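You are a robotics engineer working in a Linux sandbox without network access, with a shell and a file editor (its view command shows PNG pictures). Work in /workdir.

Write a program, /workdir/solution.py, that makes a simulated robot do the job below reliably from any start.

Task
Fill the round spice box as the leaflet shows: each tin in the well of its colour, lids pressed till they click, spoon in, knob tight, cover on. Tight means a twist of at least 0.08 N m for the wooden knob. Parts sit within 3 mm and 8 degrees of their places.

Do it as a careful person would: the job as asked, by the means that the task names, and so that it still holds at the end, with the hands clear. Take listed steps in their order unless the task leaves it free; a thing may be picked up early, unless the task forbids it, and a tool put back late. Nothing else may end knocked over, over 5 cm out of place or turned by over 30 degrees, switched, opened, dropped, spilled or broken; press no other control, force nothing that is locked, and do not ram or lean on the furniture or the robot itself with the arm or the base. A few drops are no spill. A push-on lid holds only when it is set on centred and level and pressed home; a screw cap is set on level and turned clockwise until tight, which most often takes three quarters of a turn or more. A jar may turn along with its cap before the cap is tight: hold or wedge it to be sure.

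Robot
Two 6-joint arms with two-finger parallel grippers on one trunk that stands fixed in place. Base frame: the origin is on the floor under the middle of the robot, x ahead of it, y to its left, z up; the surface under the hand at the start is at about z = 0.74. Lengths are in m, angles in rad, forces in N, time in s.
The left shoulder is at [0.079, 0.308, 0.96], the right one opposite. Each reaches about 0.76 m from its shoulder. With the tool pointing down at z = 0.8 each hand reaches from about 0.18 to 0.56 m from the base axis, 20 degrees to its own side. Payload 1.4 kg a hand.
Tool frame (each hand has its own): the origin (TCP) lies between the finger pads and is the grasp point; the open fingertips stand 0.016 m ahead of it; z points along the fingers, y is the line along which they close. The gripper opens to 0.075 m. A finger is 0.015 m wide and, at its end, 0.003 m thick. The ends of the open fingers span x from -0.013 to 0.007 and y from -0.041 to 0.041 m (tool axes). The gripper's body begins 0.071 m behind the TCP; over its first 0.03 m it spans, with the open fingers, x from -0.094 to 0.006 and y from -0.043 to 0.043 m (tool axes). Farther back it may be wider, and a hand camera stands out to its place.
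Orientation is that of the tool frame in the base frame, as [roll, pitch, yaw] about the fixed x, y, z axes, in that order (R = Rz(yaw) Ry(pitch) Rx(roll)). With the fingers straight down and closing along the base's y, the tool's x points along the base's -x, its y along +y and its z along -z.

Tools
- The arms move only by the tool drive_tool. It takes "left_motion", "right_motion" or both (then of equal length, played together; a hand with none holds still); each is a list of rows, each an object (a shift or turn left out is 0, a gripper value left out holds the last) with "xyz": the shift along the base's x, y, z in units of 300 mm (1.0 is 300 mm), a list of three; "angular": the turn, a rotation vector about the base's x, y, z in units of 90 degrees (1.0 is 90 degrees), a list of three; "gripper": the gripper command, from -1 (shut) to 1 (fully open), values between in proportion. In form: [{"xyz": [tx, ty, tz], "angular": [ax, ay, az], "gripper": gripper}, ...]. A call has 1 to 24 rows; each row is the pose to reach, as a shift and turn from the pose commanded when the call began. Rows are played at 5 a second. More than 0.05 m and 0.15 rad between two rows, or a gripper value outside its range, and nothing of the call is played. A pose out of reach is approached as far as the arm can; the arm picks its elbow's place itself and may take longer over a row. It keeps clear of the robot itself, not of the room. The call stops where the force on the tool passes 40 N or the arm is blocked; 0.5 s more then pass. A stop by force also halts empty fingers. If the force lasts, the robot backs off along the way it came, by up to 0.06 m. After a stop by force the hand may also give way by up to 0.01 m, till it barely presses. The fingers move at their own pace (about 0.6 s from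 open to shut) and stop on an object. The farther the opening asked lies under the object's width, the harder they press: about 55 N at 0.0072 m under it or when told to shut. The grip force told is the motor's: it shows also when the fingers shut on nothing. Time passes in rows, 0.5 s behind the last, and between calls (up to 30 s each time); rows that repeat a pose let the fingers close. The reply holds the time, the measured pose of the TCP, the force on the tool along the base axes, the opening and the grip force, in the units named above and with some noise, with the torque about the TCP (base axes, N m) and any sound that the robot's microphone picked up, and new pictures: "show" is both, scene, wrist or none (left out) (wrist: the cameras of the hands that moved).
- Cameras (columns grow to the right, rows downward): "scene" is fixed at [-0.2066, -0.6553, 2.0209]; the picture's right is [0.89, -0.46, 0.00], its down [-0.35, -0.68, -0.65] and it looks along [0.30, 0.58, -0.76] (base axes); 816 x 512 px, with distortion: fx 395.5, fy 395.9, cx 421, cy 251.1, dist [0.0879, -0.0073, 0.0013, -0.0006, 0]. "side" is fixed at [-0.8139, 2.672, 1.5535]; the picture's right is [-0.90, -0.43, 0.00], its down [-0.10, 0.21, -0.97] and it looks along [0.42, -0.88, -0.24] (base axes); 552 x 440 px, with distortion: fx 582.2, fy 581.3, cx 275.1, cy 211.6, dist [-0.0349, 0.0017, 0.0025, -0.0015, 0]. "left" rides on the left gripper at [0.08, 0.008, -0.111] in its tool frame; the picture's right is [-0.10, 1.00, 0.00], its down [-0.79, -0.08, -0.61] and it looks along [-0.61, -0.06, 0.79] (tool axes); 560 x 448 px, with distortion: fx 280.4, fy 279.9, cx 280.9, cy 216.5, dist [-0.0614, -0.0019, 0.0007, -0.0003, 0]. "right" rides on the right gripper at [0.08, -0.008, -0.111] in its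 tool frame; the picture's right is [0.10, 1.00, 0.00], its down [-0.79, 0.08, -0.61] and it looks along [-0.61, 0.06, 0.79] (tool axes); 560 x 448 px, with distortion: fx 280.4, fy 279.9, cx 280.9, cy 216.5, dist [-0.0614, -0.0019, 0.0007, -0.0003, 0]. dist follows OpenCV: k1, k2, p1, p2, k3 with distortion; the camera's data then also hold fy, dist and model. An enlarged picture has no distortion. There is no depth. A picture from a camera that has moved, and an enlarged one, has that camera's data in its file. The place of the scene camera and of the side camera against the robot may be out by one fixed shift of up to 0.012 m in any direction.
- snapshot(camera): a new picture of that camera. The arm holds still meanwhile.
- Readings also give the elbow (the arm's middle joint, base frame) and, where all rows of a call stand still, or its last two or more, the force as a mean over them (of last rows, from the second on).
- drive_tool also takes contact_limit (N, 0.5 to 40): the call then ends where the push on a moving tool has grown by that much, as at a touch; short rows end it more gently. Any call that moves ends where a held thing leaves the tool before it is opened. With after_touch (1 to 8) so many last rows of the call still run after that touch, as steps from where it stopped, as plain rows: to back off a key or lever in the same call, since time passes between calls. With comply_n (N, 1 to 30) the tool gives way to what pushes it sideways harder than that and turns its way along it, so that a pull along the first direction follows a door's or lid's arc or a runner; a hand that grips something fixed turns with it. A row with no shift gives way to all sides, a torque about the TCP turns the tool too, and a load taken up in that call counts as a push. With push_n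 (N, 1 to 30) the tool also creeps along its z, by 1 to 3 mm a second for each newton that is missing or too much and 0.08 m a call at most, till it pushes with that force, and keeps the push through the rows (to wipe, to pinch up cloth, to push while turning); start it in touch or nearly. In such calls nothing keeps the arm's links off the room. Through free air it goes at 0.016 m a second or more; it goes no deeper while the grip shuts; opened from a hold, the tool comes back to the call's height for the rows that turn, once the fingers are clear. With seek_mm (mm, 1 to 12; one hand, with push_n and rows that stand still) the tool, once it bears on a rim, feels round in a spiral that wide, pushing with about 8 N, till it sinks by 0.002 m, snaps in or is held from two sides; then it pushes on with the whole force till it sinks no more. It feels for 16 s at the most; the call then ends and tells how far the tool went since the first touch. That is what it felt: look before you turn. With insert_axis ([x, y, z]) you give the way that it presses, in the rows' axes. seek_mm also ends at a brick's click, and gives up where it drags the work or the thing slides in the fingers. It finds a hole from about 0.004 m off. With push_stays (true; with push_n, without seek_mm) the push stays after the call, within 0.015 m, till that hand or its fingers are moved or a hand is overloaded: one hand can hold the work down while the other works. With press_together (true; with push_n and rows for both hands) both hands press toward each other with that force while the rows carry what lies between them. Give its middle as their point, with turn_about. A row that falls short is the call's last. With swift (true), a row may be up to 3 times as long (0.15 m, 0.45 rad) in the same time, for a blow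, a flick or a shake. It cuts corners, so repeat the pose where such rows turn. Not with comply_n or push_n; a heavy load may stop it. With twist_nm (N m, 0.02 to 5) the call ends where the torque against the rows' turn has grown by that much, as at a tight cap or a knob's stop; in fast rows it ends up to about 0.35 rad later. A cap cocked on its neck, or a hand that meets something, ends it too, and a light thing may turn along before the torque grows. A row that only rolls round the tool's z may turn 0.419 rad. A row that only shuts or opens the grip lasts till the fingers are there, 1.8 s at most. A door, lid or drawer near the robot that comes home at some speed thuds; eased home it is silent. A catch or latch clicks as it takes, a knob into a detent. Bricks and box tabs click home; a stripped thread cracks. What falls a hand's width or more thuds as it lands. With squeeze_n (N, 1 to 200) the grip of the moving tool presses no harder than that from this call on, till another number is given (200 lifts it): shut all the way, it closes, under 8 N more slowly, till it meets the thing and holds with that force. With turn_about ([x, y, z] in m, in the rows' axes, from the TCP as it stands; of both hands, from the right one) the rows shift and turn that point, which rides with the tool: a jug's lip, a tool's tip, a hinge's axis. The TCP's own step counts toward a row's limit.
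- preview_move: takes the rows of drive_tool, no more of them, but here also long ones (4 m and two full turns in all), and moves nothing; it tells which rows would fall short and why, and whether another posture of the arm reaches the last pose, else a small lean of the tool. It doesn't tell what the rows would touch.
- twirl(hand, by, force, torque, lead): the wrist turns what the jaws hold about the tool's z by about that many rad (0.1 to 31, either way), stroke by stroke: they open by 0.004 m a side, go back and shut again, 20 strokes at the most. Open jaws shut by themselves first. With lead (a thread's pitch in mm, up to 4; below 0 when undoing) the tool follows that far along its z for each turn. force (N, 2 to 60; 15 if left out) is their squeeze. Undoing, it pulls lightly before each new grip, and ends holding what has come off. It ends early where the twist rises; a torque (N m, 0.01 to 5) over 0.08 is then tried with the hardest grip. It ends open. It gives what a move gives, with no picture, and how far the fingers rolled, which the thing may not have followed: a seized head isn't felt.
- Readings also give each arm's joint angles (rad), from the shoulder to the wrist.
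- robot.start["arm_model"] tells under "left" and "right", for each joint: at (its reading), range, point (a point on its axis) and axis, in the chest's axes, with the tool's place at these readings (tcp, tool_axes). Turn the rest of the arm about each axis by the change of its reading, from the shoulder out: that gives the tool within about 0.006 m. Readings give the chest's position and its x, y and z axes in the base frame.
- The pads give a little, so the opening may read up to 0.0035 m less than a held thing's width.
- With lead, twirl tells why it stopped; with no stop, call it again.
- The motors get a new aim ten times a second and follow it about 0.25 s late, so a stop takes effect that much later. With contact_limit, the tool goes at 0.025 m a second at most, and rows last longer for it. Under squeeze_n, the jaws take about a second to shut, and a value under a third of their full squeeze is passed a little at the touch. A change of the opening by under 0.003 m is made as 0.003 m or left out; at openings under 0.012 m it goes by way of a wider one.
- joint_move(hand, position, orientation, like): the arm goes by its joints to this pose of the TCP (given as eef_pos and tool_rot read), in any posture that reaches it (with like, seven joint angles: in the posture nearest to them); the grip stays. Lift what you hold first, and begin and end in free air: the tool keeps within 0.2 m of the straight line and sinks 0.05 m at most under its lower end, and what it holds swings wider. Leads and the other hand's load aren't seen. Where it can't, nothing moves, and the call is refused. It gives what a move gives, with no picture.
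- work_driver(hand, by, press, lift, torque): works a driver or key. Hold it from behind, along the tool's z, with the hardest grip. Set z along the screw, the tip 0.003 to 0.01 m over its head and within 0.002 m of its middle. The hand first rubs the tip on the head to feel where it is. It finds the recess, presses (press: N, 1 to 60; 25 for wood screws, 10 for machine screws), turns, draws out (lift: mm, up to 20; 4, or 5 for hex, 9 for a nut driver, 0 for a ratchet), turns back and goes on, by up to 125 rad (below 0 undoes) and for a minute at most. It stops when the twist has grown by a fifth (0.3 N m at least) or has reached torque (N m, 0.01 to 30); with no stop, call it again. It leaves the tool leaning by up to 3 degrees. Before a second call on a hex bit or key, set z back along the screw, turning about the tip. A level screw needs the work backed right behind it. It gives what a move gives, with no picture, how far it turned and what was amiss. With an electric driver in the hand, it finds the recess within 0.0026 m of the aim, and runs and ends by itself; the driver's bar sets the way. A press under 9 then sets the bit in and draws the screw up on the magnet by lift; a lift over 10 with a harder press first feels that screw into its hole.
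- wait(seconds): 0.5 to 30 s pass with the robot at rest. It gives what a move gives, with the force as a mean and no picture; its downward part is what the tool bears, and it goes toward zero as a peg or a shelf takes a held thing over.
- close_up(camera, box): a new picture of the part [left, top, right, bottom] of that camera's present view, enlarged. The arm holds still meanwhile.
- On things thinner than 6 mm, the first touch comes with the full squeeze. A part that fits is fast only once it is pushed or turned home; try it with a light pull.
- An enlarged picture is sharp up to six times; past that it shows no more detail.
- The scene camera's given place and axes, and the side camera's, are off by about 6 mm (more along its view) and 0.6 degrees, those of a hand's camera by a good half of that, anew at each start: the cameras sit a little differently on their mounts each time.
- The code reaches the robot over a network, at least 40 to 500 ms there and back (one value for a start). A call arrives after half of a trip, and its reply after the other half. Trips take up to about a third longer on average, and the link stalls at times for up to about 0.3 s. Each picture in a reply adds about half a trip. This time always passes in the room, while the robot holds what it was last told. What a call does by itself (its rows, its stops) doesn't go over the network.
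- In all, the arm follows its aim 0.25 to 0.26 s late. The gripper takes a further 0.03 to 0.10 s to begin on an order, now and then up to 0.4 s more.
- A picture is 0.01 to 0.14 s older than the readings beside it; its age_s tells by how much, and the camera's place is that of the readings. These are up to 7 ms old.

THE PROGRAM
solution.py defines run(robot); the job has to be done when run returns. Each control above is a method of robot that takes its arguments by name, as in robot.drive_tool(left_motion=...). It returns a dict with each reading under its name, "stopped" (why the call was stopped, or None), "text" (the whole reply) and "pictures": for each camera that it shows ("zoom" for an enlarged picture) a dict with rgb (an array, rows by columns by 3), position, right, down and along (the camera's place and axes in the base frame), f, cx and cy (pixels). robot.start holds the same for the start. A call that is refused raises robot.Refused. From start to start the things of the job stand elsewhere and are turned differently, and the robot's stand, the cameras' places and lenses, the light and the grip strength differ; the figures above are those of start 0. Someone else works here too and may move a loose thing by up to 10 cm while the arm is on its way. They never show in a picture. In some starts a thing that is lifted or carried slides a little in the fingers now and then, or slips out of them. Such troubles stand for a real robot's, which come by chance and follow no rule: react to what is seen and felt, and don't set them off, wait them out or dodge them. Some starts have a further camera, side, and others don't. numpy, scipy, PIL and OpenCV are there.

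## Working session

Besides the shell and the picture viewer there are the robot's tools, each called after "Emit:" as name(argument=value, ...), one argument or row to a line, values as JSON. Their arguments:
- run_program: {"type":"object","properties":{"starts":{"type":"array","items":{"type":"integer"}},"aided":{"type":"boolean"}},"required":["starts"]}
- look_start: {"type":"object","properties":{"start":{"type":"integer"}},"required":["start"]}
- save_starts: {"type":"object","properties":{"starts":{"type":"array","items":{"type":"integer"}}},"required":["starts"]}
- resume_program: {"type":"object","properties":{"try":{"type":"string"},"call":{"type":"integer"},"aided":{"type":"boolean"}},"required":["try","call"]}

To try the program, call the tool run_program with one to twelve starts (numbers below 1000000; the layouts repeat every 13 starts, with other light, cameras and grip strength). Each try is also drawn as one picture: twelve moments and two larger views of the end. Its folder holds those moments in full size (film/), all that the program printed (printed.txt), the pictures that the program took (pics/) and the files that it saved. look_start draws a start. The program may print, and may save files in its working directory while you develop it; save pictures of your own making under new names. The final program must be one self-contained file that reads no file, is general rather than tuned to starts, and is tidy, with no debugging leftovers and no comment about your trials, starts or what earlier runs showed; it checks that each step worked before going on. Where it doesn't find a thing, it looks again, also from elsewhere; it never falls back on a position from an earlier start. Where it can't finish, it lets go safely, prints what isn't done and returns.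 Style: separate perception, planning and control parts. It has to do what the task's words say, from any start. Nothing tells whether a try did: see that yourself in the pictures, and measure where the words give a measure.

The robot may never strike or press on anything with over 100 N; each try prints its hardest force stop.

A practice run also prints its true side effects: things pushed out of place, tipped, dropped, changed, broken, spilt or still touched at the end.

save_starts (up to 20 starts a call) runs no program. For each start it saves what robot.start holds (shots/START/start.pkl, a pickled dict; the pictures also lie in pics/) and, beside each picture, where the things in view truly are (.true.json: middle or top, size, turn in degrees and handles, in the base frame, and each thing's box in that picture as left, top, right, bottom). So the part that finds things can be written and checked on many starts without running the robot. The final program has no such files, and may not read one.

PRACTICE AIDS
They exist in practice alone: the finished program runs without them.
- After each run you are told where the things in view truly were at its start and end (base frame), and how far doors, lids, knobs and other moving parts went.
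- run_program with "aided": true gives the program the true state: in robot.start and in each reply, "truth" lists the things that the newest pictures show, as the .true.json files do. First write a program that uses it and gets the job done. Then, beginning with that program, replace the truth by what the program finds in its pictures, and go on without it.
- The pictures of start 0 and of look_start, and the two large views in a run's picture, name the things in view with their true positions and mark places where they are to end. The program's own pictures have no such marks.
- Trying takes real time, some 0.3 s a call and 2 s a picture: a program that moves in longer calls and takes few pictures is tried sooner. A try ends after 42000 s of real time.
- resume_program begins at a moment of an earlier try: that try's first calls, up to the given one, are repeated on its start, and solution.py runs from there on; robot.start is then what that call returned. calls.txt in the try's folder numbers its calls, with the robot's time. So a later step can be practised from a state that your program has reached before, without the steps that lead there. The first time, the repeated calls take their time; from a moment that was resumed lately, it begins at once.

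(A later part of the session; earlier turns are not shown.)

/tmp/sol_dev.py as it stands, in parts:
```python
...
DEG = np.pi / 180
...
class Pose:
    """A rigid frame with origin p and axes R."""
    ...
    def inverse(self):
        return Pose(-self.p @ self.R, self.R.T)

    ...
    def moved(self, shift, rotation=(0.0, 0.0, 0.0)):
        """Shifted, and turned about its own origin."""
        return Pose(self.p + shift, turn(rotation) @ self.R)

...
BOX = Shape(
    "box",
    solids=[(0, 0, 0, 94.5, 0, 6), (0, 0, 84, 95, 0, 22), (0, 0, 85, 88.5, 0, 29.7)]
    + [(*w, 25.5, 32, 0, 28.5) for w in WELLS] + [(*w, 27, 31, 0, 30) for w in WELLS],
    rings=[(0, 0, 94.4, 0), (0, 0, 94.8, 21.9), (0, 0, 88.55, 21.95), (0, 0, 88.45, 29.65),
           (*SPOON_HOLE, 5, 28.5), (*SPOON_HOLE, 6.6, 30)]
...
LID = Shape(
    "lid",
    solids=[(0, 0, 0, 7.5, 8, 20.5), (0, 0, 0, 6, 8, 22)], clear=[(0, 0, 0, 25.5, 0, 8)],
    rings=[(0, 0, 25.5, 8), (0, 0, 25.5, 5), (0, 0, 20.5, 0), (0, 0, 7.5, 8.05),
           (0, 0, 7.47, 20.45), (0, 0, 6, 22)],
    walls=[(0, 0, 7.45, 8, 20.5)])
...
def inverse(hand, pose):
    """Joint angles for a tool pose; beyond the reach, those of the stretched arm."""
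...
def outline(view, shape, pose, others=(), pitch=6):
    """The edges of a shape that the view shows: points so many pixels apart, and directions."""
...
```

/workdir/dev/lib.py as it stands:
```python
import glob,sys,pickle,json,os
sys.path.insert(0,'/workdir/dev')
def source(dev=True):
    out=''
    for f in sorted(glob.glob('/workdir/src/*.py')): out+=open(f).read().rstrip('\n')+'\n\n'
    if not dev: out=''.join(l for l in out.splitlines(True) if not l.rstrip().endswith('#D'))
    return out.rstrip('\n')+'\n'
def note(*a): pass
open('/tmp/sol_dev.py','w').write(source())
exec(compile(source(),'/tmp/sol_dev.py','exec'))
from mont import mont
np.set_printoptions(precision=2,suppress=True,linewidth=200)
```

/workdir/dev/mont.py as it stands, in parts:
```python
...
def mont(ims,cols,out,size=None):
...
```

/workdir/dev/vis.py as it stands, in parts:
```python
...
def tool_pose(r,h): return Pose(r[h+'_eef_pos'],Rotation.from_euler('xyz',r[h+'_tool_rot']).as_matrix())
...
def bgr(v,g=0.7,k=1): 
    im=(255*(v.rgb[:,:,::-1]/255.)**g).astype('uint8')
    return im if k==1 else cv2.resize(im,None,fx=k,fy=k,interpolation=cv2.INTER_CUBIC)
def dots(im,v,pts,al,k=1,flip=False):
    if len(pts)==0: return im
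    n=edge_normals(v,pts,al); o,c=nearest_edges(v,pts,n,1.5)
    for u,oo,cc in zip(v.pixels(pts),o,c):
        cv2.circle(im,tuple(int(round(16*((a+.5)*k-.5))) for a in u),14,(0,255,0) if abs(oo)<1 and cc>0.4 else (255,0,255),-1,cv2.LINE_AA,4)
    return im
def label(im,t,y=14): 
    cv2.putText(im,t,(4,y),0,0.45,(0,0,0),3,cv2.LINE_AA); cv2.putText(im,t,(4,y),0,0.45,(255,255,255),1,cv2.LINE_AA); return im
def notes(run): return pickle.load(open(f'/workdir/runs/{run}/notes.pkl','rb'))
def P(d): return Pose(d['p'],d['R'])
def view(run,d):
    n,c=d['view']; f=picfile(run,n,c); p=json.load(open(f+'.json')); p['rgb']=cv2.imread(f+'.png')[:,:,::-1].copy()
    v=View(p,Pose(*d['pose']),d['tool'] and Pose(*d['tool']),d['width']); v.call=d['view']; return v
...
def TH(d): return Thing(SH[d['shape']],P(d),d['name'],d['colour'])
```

View /workdir/runs/014_start0/film.png

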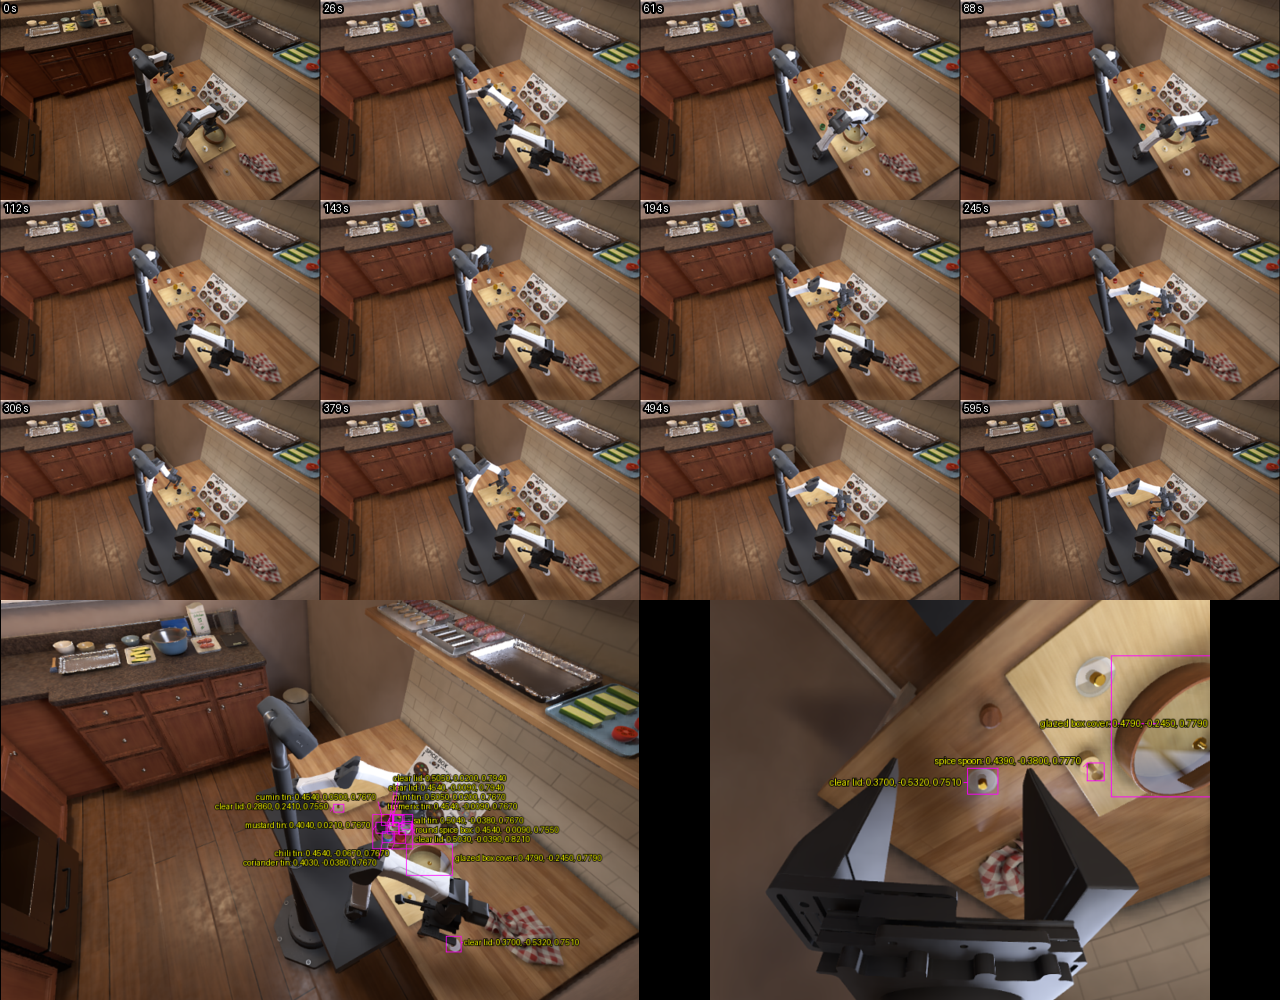

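```bash
cd /workdir && cat > /tmp/t.py <<'E'
import sys,time; sys.path.insert(0,'/workdir/dev')
from vis import *
run='014_start0'
N=notes(run)
keys=set()
for n in N:
    if n[1]=='call':
        keys|=set(n[4])
        extra=[l for l in n[4]['text'].split('\n') if not l.startswith(('left_','right_','chest','time','left joints allow'))]
        if extra and n[2]=='drive_tool': print(n[0],extra)
print(keys)
ims=[]
for n in N:
    if n[1]=='base' and n[0] in (294,308,317,325,353,362):
        v=view(run,n[2]); im=bgr(v); others=[TH(o) for o in n[5]]
        dots(im,v,*outline(v,BOX,P(n[4]),others,4))
        for m in N:
            if m[0]==n[0] and m[1] in('held','seated'): dots(im,v,*outline(v,LID,P(m[4]),[],5))
        ims.append(label(im,str(n[0])))
mont(ims,3,'v/a.png')
E
python /tmp/t.py
```

```text
2 ["right joints allow a turn about the tool's z of: [2.094, -2.094]"]
19 ["right joints allow a turn about the tool's z of: [2.094, -2.094]"]
21 ["right joints allow a turn about the tool's z of: [2.094, -2.094]"]
23 ["right joints allow a turn about the tool's z of: [2.793, -1.571]"]
25 ["right joints allow a turn about the tool's z of: [2.443, -1.745]"]
27 ["right joints allow a turn about the tool's z of: [1.222, -2.967]"]
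29 ["right joints allow a turn about the tool's z of: [0.175, -0.873]"]
31 ["right joints allow a turn about the tool's z of: [4.014, 0.0]"]
33 ["right joints allow a turn about the tool's z of: [2.094, -2.269]"]
40 ["right joints allow a turn about the tool's z of: [2.094, -2.094]"]
47 ["right joints allow a turn about the tool's z of: [2.094, -2.094]"]
50 ["right joints allow a turn about the tool's z of: [2.094, -2.094]"]
53 ["right joints allow a turn about the tool's z of: [2.094, -2.094]"]
55 ["right joints allow a turn about the tool's z of: [2.094, -2.269]"]
60 ["right joints allow a turn about the tool's z of: [2.269, -2.269]"]
65 ["right joints allow a turn about the tool's z of: [2.094, -2.094]"]
312 ['heard: snap']
348 ['heard: snap']
{'1.70 times; it has an f, cx and cy of its own', '1.54 times; it has an f, cx and cy of its own', '5.02 times; it has an f, cx and cy of its own', '2.56 times; it has an f, cx and cy of its own', '4.63 times; it has an f, cx and cy of its own', '1.53 times; it has an f, cx and cy of its own', '5.89 times; it has an f, cx and cy of its own', '5.83 times; it has an f, cx and cy of its own', '4.78 times; it has an f, cx and cy of its own', '2.08 times; it has an f, cx and cy of its own', '4.64 times; it has an f, cx and cy of its own', 'time_s', '1.60 times; it has an f, cx and cy of its own', 'left_contact_force', '1.65 times; it has an f, cx and cy of its own', 'left_moment', '1.68 times; it has an f, cx and cy of its own', '1.59 times; it has an f, cx and cy of its own', '5.20 times; it has an f, cx and cy of its own', '1.48 times; it has an f, cx and cy of its own', 'left_gripper_width', '5.46 times; it has an f, cx and cy of its own', '5.80 times; it has an f, cx and cy of its own', '4.34 times; it has an f, cx and cy of its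 own', '1.63 times; it has an f, cx and cy of its own', '2.07 times; it has an f, cx and cy of its own', 'right_gripper_width', 'chest axes', '5.96 times; it has an f, cx and cy of its own', '2.63 times; it has an f, cx and cy of its own', 'left_eef_pos', '2.27 times; it has an f, cx and cy of its own', '1.83 times; it has an f, cx and cy of its own', '3.87 times; it has an f, cx and cy of its own', '5.29 times; it has an f, cx and cy of its own', '4.14 times; it has an f, cx and cy of its own', '1.79 times; it has an f, cx and cy of its own', '5.86 times; it has an f, cx and cy of its own', '2.13 times; it has an f, cx and cy of its own', 'heard', 'text', 'right_moment', '2.12 times; it has an f, cx and cy of its own', '2.01 times; it has an f, cx and cy of its own', 'chest position', '5.98 times; it has an f, cx and cy of its own', '1.90 times; it has an f, cx and cy of its own', '4.87 times; it has an f, cx and cy of its own', '1.64 times; it has an f, cx and cy of its own', '5.13 times; it has an f, cx and cy of its own', 'left_joint angles', 'left_elbow', '1.97 times; it has an f, cx and cy of its own', '1.99 times; it has an f, cx and cy of its own', '2.69 times; it has an f, cx and cy of its own', 'right_mean force', '3.93 times; it has an f, cx and cy of its own', '2.85 times; it has an f, cx and cy of its own', '5.68 times; it has an f, cx and cy of its own', '1.67 times; it has an f, cx and cy of its own', '1.44 times; it has an f, cx and cy of its own', '2.47 times; it has an f, cx and cy of its own', 'left_tool_rot', 'right_eef_pos', '1.81 times; it has an f, cx and cy of its own', '4.22 times; it has an f, cx and cy of its own', '5.47 times; it has an f, cx and cy of its own', '1.78 times; it has an f, cx and cy of its own', 'taken', 'right_tool_rot', '1.58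 times; it has an f, cx and cy of its own', '5.66 times; it has an f, cx and cy of its own', '1.55 times; it has an f, cx and cy of its own', '1.66 times; it has an f, cx and cy of its own', '1.95 times; it has an f, cx and cy of its own', '3.13 times; it has an f, cx and cy of its own', '1.57 times; it has an f, cx and cy of its own', '5.84 times; it has an f, cx and cy of its own', '5.82 times; it has an f, cx and cy of its own', '2.04 times; it has an f, cx and cy of its own', '2.44 times; it has an f, cx and cy of its own', 'right_joint angles', '2.02 times; it has an f, cx and cy of its own', '1.77 times; it has an f, cx and cy of its own', "right joints allow a turn about the tool's z of", '1.61 times; it has an f, cx and cy of its own', '5.31 times; it has an f, cx and cy of its own', '2.21 times; it has an f, cx and cy of its own', '2.45 times; it has an f, cx and cy of its own', '2.25 times; it has an f, cx and cy of its own', '2.06 times; it has an f, cx and cy of its own', "left joints allow a turn about the tool's z of", 'left_mean force', 'stopped', '4.24 times; it has an f, cx and cy of its own', '5.88 times; it has an f, cx and cy of its own', '2.22 times; it has an f, cx and cy of its own', '5.07 times; it has an f, cx and cy of its own', '1.50 times; it has an f, cx and cy of its own', 'left_gripper_force', '1.69 times; it has an f, cx and cy of its own', '1.62 times; it has an f, cx and cy of its own', 'right_gripper_force', '1.94 times; it has an f, cx and cy of its own', '2.15 times; it has an f, cx and cy of its own', 'right_contact_force', 'right_elbow'}
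```

View /workdir/v/a.png

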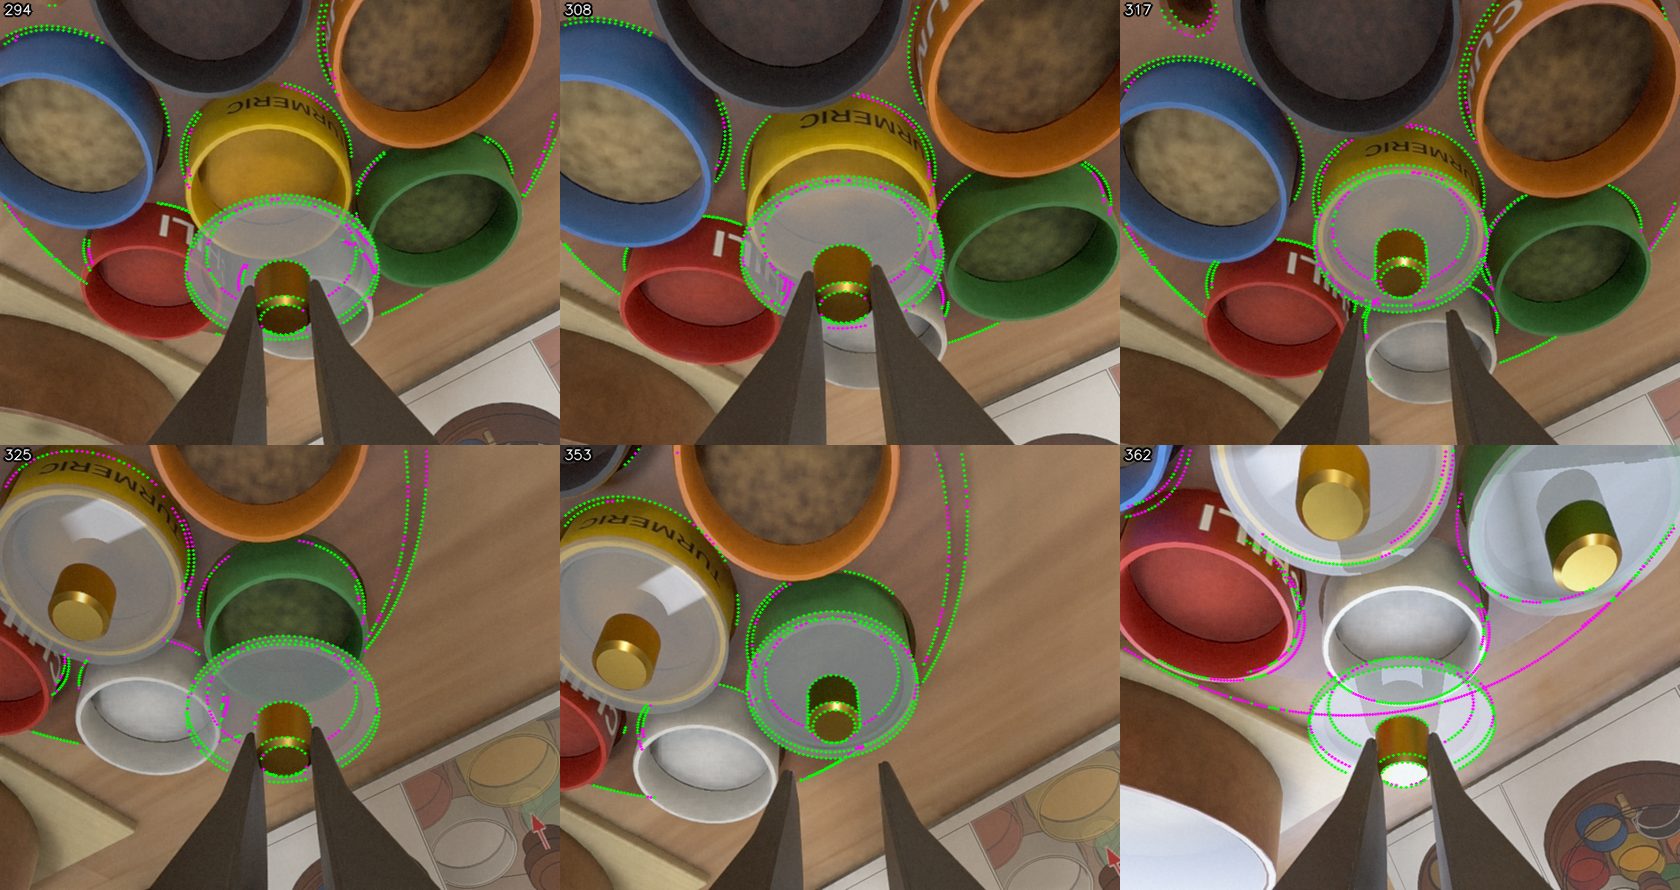

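```bash
cd /workdir && cat >> dev/vis.py <<'E'
def calls(run): return {n[0]:n for n in notes(run) if n[1]=='call'}
def raw(r,h):
    q=np.array(r[h+'_joint angles'])[[0,1,3,4,5,6]]; s=-1 if h=='left' else 1
    return np.array([s*q[0],q[1],q[2],q[3],s*(q[4]-np.pi/2),s*q[5]])
def aims_of(run):
    C=calls(run); cur={}; out={}
    for k in sorted(C):
        n=C[k]
        if n[2]=='joint_move': cur[n[3]['hand']]=Pose(n[3]['position'],Rotation.from_euler('xyz',n[3]['orientation']).as_matrix())
        if n[2]=='drive_tool':
            key=[x for x in n[3] if x.endswith('motion')][0]; h=key[:-7]; o=cur.get(h)
            if o is None: continue
            ps=[o.moved(np.array(r.get('xyz',[0,0,0]))*0.3,np.array(r.get('angular',[0,0,0]))*np.pi/2) for r in n[3][key]]
            out[k]=(h,inverse(h,o),np.array([inverse(h,p) for p in ps])); cur[h]=ps[-1]
    return out
E
cat > /tmp/t.py <<'E'
import sys,time; sys.path.insert(0,'/workdir/dev')
from vis import *
run='014_start0'; C=calls(run); A=aims_of(run); J={n[0]:n for n in notes(run) if n[1]=='jog'}
last=None
f=lambda a:' '.join('%5.2f'%x for x in a)
for k in sorted(A):
    h,o,rows=A[k]; r=C[k][4]; q=raw(r,h); qi=inverse(h,tool_pose(r,h))
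    if k in J: print(k,'q2 %3.0f'%(q[2]/DEG),'want',f(J[k][2]),'| raw',f((q-last[0])/DEG),'| rest-raw',f((rows[0]-last[0])[1:4]/DEG),'| inv-raw',f((qi-q)[1:4]/DEG))
    last=q,qi
E
python /tmp/t.py
```

```text
Traceback (most recent call last):
  File "/tmp/t.py", line 8, in <module>
    if k in J: print(k,'q2 %3.0f'%(q[2]/DEG),'want',f(J[k][2]),'| raw',f((q-last[0])/DEG),'| rest-raw',f((rows[0]-last[0])[1:4]/DEG),'| inv-raw',f((qi-q)[1:4]/DEG))
                                                    ~^^^^^^^^^
  File "/tmp/t.py", line 5, in <lambda>
    f=lambda a:' '.join('%5.2f'%x for x in a)
               ~~~~~~~~^^^^^^^^^^^^^^^^^^^^^^
  File "/tmp/t.py", line 5, in <genexpr>
    f=lambda a:' '.join('%5.2f'%x for x in a)
                        ~~~~~~~^~
TypeError: must be real number, not str
```

```bash
cd /workdir && sed -i 's/f(J\[k\]\[2\])/f(J[k][3])/' /tmp/t.py && python /tmp/t.py
```

```text
98 q2  62 want  0.00 -0.11  0.00  0.00  0.00  1.85 | raw  0.00 -0.17  0.06 -0.11  0.11  2.46 | rest-raw -0.34 -0.34 -0.12 | inv-raw  0.09 -0.03  0.05
116 q2  43 want  0.00  0.00  0.00  0.00  0.00 -2.80 | raw  0.11  0.00 -0.52  0.34  0.11 -3.55 | rest-raw -0.26 -0.45 -0.00 | inv-raw -0.12  0.11 -0.17
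118 q2  43 want  0.00  0.26  0.00  0.00  0.00  0.55 | raw  0.11  0.00 -0.29  0.06  0.00  0.29 | rest-raw -0.44 -0.28 -0.25 | inv-raw  0.05 -0.12  0.13
120 q2  42 want  0.00  0.25  0.00  0.00  0.00  0.34 | raw  0.00  0.52 -0.80  0.23  0.00  0.40 | rest-raw -0.27 -0.51  0.05 | inv-raw  0.04 -0.06  0.08
122 q2  41 want  0.00  0.00  0.00  0.52  0.00 -0.24 | raw  0.00  0.00 -0.97  1.78  0.00 -0.11 | rest-raw -0.28 -0.45  0.00 | inv-raw  0.02  0.00 -0.07
126 q2  43 want  0.00  0.00  0.00  0.00  0.44 -0.70 | raw  0.11  0.00 -0.29 -0.11  0.52 -0.92 | rest-raw -0.33 -0.35 -0.11 | inv-raw  0.01  0.09 -0.04
128 q2  43 want  0.00  0.00  0.00  0.45  0.00  0.26 | raw  0.00  0.00 -0.46  0.86  0.00  0.23 | rest-raw -0.31 -0.30 -0.12 | inv-raw  0.05 -0.08  0.12
140 q2  98 want  0.00 -0.14  0.00 -0.51  0.00 -0.34 | raw  0.00 -0.11  0.00 -0.40  0.11 -0.23 | rest-raw  0.01 -0.39  0.12 | inv-raw  0.10 -0.07 -0.02
147 q2  42 want  0.00  0.00  0.00  0.33 -0.65  0.00 | raw  0.00  0.11 -0.57  0.63 -1.03  0.00 | rest-raw -0.41 -0.14 -0.36 | inv-raw  0.06 -0.12  0.01
149 q2  41 want  0.00  0.29  0.00  0.00  0.00 -1.13 | raw -0.17  0.29 -1.03  0.29  0.00 -1.38 | rest-raw -0.27 -0.52 -0.17 | inv-raw -0.03  0.16 -0.13
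151 q2  41 want  0.00  0.00  0.00  0.60  0.00  0.19 | raw  0.00  0.00 -0.40  0.52  0.00  0.00 | rest-raw -0.37 -0.25 -0.32 | inv-raw  0.20 -0.34  0.19
155 q2  44 want  0.00  0.00  0.00  0.25  0.00  1.54 | raw -0.11  0.06 -0.52  0.17 -0.11  1.89 | rest-raw -0.41 -0.25 -0.37 | inv-raw  0.11 -0.05  0.02
157 q2  43 want  0.00  0.00  0.00  0.31  0.00 -0.20 | raw -0.06  0.00 -0.40  0.29  0.00  0.11 | rest-raw -0.22 -0.45 -0.17 | inv-raw  0.01  0.11 -0.06
159 q2  43 want  0.00  0.00  0.00  0.37  0.00 -0.15 | raw  0.06  0.00 -0.11  0.11  0.00  0.00 | rest-raw -0.33 -0.29 -0.25 | inv-raw -0.05  0.21 -0.10
161 q2  43 want  0.00  0.00  0.00  0.33  0.00 -0.14 | raw  0.00  0.00 -0.40  0.29  0.00 -0.23 | rest-raw -0.39 -0.20 -0.28 | inv-raw  0.13 -0.14  0.14
163 q2  43 want  0.00  0.00  0.00  0.31  0.00  0.00 | raw -0.06  0.00 -0.17  0.23  0.00  0.00 | rest-raw -0.20 -0.54 -0.05 | inv-raw  0.10 -0.15  0.01
174 q2  48 want  0.00 -0.41  0.00 -0.68  0.00  0.38 | raw  0.17 -0.52  1.60 -1.72 -0.11  0.23 | rest-raw -0.26  0.05 -0.28 | inv-raw -0.05  0.10 -0.12
175 q2  49 want  0.00 -0.58  0.00 -0.36  0.43  0.00 | raw  0.00 -0.57  0.46 -0.80  0.63 -0.11 | rest-raw -0.15 -0.17 -0.12 | inv-raw  0.12 -0.18  0.08
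176 q2  49 want  0.00 -0.24  0.00  0.00  0.00  0.62 | raw -0.06  0.11  0.00  0.00  0.00  0.57 | rest-raw  0.02 -0.45  0.08 | inv-raw -0.04 -0.00 -0.07
177 q2  48 want  0.00 -0.26  0.00  0.00 -0.24  0.00 | raw  0.06 -0.11 -0.29  0.00 -0.23  0.00 | rest-raw -0.14 -0.27 -0.07 | inv-raw  0.11 -0.07  0.01
194 q2  76 want  0.00  0.12  0.00  0.00  0.00  1.10 | raw -0.11 -0.11  0.00  0.00 -0.11  1.32 | rest-raw -0.28 -0.39  0.03 | inv-raw  0.14 -0.15  0.16
213 q2  40 want  0.00  0.00  0.00  0.00 -0.29 -1.20 | raw -0.11  0.00  0.00 -0.06 -0.29 -1.60 | rest-raw -0.41 -0.23 -0.21 | inv-raw -0.06  0.08 -0.05
231 q2  86 want  0.00 -0.35  0.00  0.00  0.00  0.28 | raw  0.11 -0.63  0.00  0.00  0.00  0.23 | rest-raw -0.26 -0.44 -0.05 | inv-raw -0.04  0.08 -0.15
233 q2  86 want  0.00 -0.28  0.00  0.00  0.00  0.00 | raw -0.11 -0.17  0.00 -0.11  0.00  0.00 | rest-raw -0.32 -0.30 -0.23 | inv-raw -0.03  0.02 -0.01
237 q2  85 want  0.00 -0.24  0.00  0.00  0.00 -0.19 | raw -0.06 -0.11  0.00  0.11  0.11  0.00 | rest-raw -0.15 -0.48  0.09 | inv-raw -0.02  0.04 -0.08
239 q2  85 want  0.00 -0.27  0.00  0.00  0.00 -0.14 | raw  0.00 -0.29  0.00  0.00  0.00  0.00 | rest-raw -0.30 -0.34 -0.14 | inv-raw -0.01  0.02 -0.05
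241 q2  85 want  0.00 -0.30  0.00  0.00  0.00 -0.17 | raw  0.00 -0.23  0.00  0.00  0.00 -0.11 | rest-raw -0.29 -0.36 -0.12 | inv-raw -0.07  0.16 -0.14
243 q2  85 want  0.00 -0.23  0.00  0.00  0.00 -0.17 | raw  0.06 -0.17  0.00 -0.11  0.00 -0.23 | rest-raw -0.36 -0.22 -0.21 | inv-raw -0.03  0.04  0.03
257 q2  72 want  0.00  0.00  0.00  0.00  0.85  0.00 | raw  0.11 -0.06  0.00  0.00  1.20  0.00 | rest-raw -0.12 -0.18 -0.10 | inv-raw  0.03 -0.07  0.03
265 q2 102 want  0.00  0.00  0.00  0.00 -0.46  0.29 | raw -0.11 -0.11  0.00 -0.11 -0.52  0.29 | rest-raw -0.34 -0.39 -0.28 | inv-raw  0.02  0.02 -0.06
267 q2 102 want  0.00  0.00  0.00  0.00  0.00  0.32 | raw  0.11  0.00  0.00  0.00  0.11  0.29 | rest-raw -0.28 -0.38 -0.40 | inv-raw  0.02  0.02 -0.06
269 q2 102 want  0.00  0.12  0.00  0.00  0.00  0.00 | raw -0.11  0.11  0.00  0.00  0.00 -0.11 | rest-raw -0.27 -0.39 -0.40 | inv-raw  0.07 -0.07  0.03
271 q2 102 want  0.00  0.14  0.00  0.00  0.00  0.00 | raw  0.11  0.17  0.00  0.00  0.00  0.00 | rest-raw -0.23 -0.47 -0.31 | inv-raw  0.02  0.07 -0.13
273 q2 102 want  0.00  0.15  0.00  0.00  0.00  0.00 | raw  0.00  0.11  0.00  0.00  0.00  0.00 | rest-raw -0.28 -0.33 -0.47 | inv-raw  0.01 -0.03 -0.01
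275 q2 102 want  0.00  0.14  0.00  0.00  0.00  0.00 | raw -0.11  0.29  0.00  0.00  0.00  0.00 | rest-raw -0.29 -0.43 -0.35 | inv-raw  0.00  0.03 -0.05
279 q2  98 want  0.00  0.00  0.00  0.40 -0.65  0.00 | raw -0.11 -0.11 -0.11  0.34 -0.92  0.00 | rest-raw -0.32 -0.52 -0.21 | inv-raw  0.07 -0.01 -0.02
297 q2  61 want  0.00  0.21  0.00  0.00  0.87 -0.22 | raw  0.11  0.00  0.00  0.00  0.86 -0.11 | rest-raw -0.21 -0.21 -0.10 | inv-raw  0.11 -0.11  0.01
299 q2  61 want  0.00  0.29  0.00  0.00  0.00 -0.22 | raw  0.11  0.52 -0.17  0.00  0.00 -0.17 | rest-raw -0.06 -0.41 -0.01 | inv-raw -0.02  0.16 -0.19
305 q2  61 want  0.00  0.22  0.00  0.00  0.00 -2.31 | raw  0.11  0.11  0.00  0.00  0.23 -2.92 | rest-raw -0.19 -0.17 -0.04 | inv-raw  0.06 -0.06  0.06
307 q2  61 want  0.00  0.26  0.00  0.00  0.00  0.50 | raw  0.11  0.00  0.00  0.00 -0.11  0.63 | rest-raw -0.11 -0.37  0.03 | inv-raw -0.00  0.06 -0.07
328 q2  36 want  0.00  0.00  0.00  0.36  0.00  1.90 | raw -0.11 -0.11 -0.52  0.52 -0.11  2.29 | rest-raw -0.42  0.23 -0.36 | inv-raw  0.11 -0.16  0.15
330 q2  36 want  0.00  0.00  0.00  0.21  0.00 -0.26 | raw  0.00  0.00  0.00  0.00  0.00 -0.11 | rest-raw -0.06 -0.47  0.13 | inv-raw  0.13 -0.29  0.15
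332 q2  35 want  0.00  0.00  0.00  0.25  0.00 -0.20 | raw  0.00  0.00 -0.57  0.11  0.00 -0.11 | rest-raw -0.05 -0.60  0.13 | inv-raw -0.14  0.29 -0.22
334 q2  35 want  0.00  0.00  0.00  0.56  0.00  0.00 | raw  0.00  0.00 -0.11  0.69  0.00  0.11 | rest-raw -0.31 -0.02 -0.24 | inv-raw  0.03  0.04 -0.13
336 q2  35 want  0.00 -0.11  0.00  0.00  0.00  0.00 | raw  0.00  0.00 -0.29  0.11  0.00  0.00 | rest-raw -0.15 -0.27 -0.15 | inv-raw  0.07 -0.08 -0.05
338 q2  34 want  0.00  0.00  0.00  0.00  0.00 -0.14 | raw  0.00  0.00 -1.15  0.29  0.00 -0.17 | rest-raw -0.11 -0.39 -0.07 | inv-raw  0.14 -0.06  0.03
342 q2  43 want  0.00  0.30  0.00  0.00  0.00  2.27 | raw -0.11  0.34 -0.52  0.00 -0.11  2.69 | rest-raw -0.17 -0.31 -0.02 | inv-raw -0.03  0.05 -0.04
344 q2  43 want  0.00  0.00  0.00  0.60  0.00 -0.31 | raw  0.00  0.00 -0.17  0.40  0.00 -0.40 | rest-raw -0.21 -0.26 -0.06 | inv-raw  0.11 -0.15  0.14
358 q2  88 want  0.00 -0.23  0.00  0.00  0.77  0.00 | raw  0.11 -0.29  0.00  0.00  0.74  0.00 | rest-raw -0.10 -0.28 -0.04 | inv-raw  0.01 -0.01 -0.06
```

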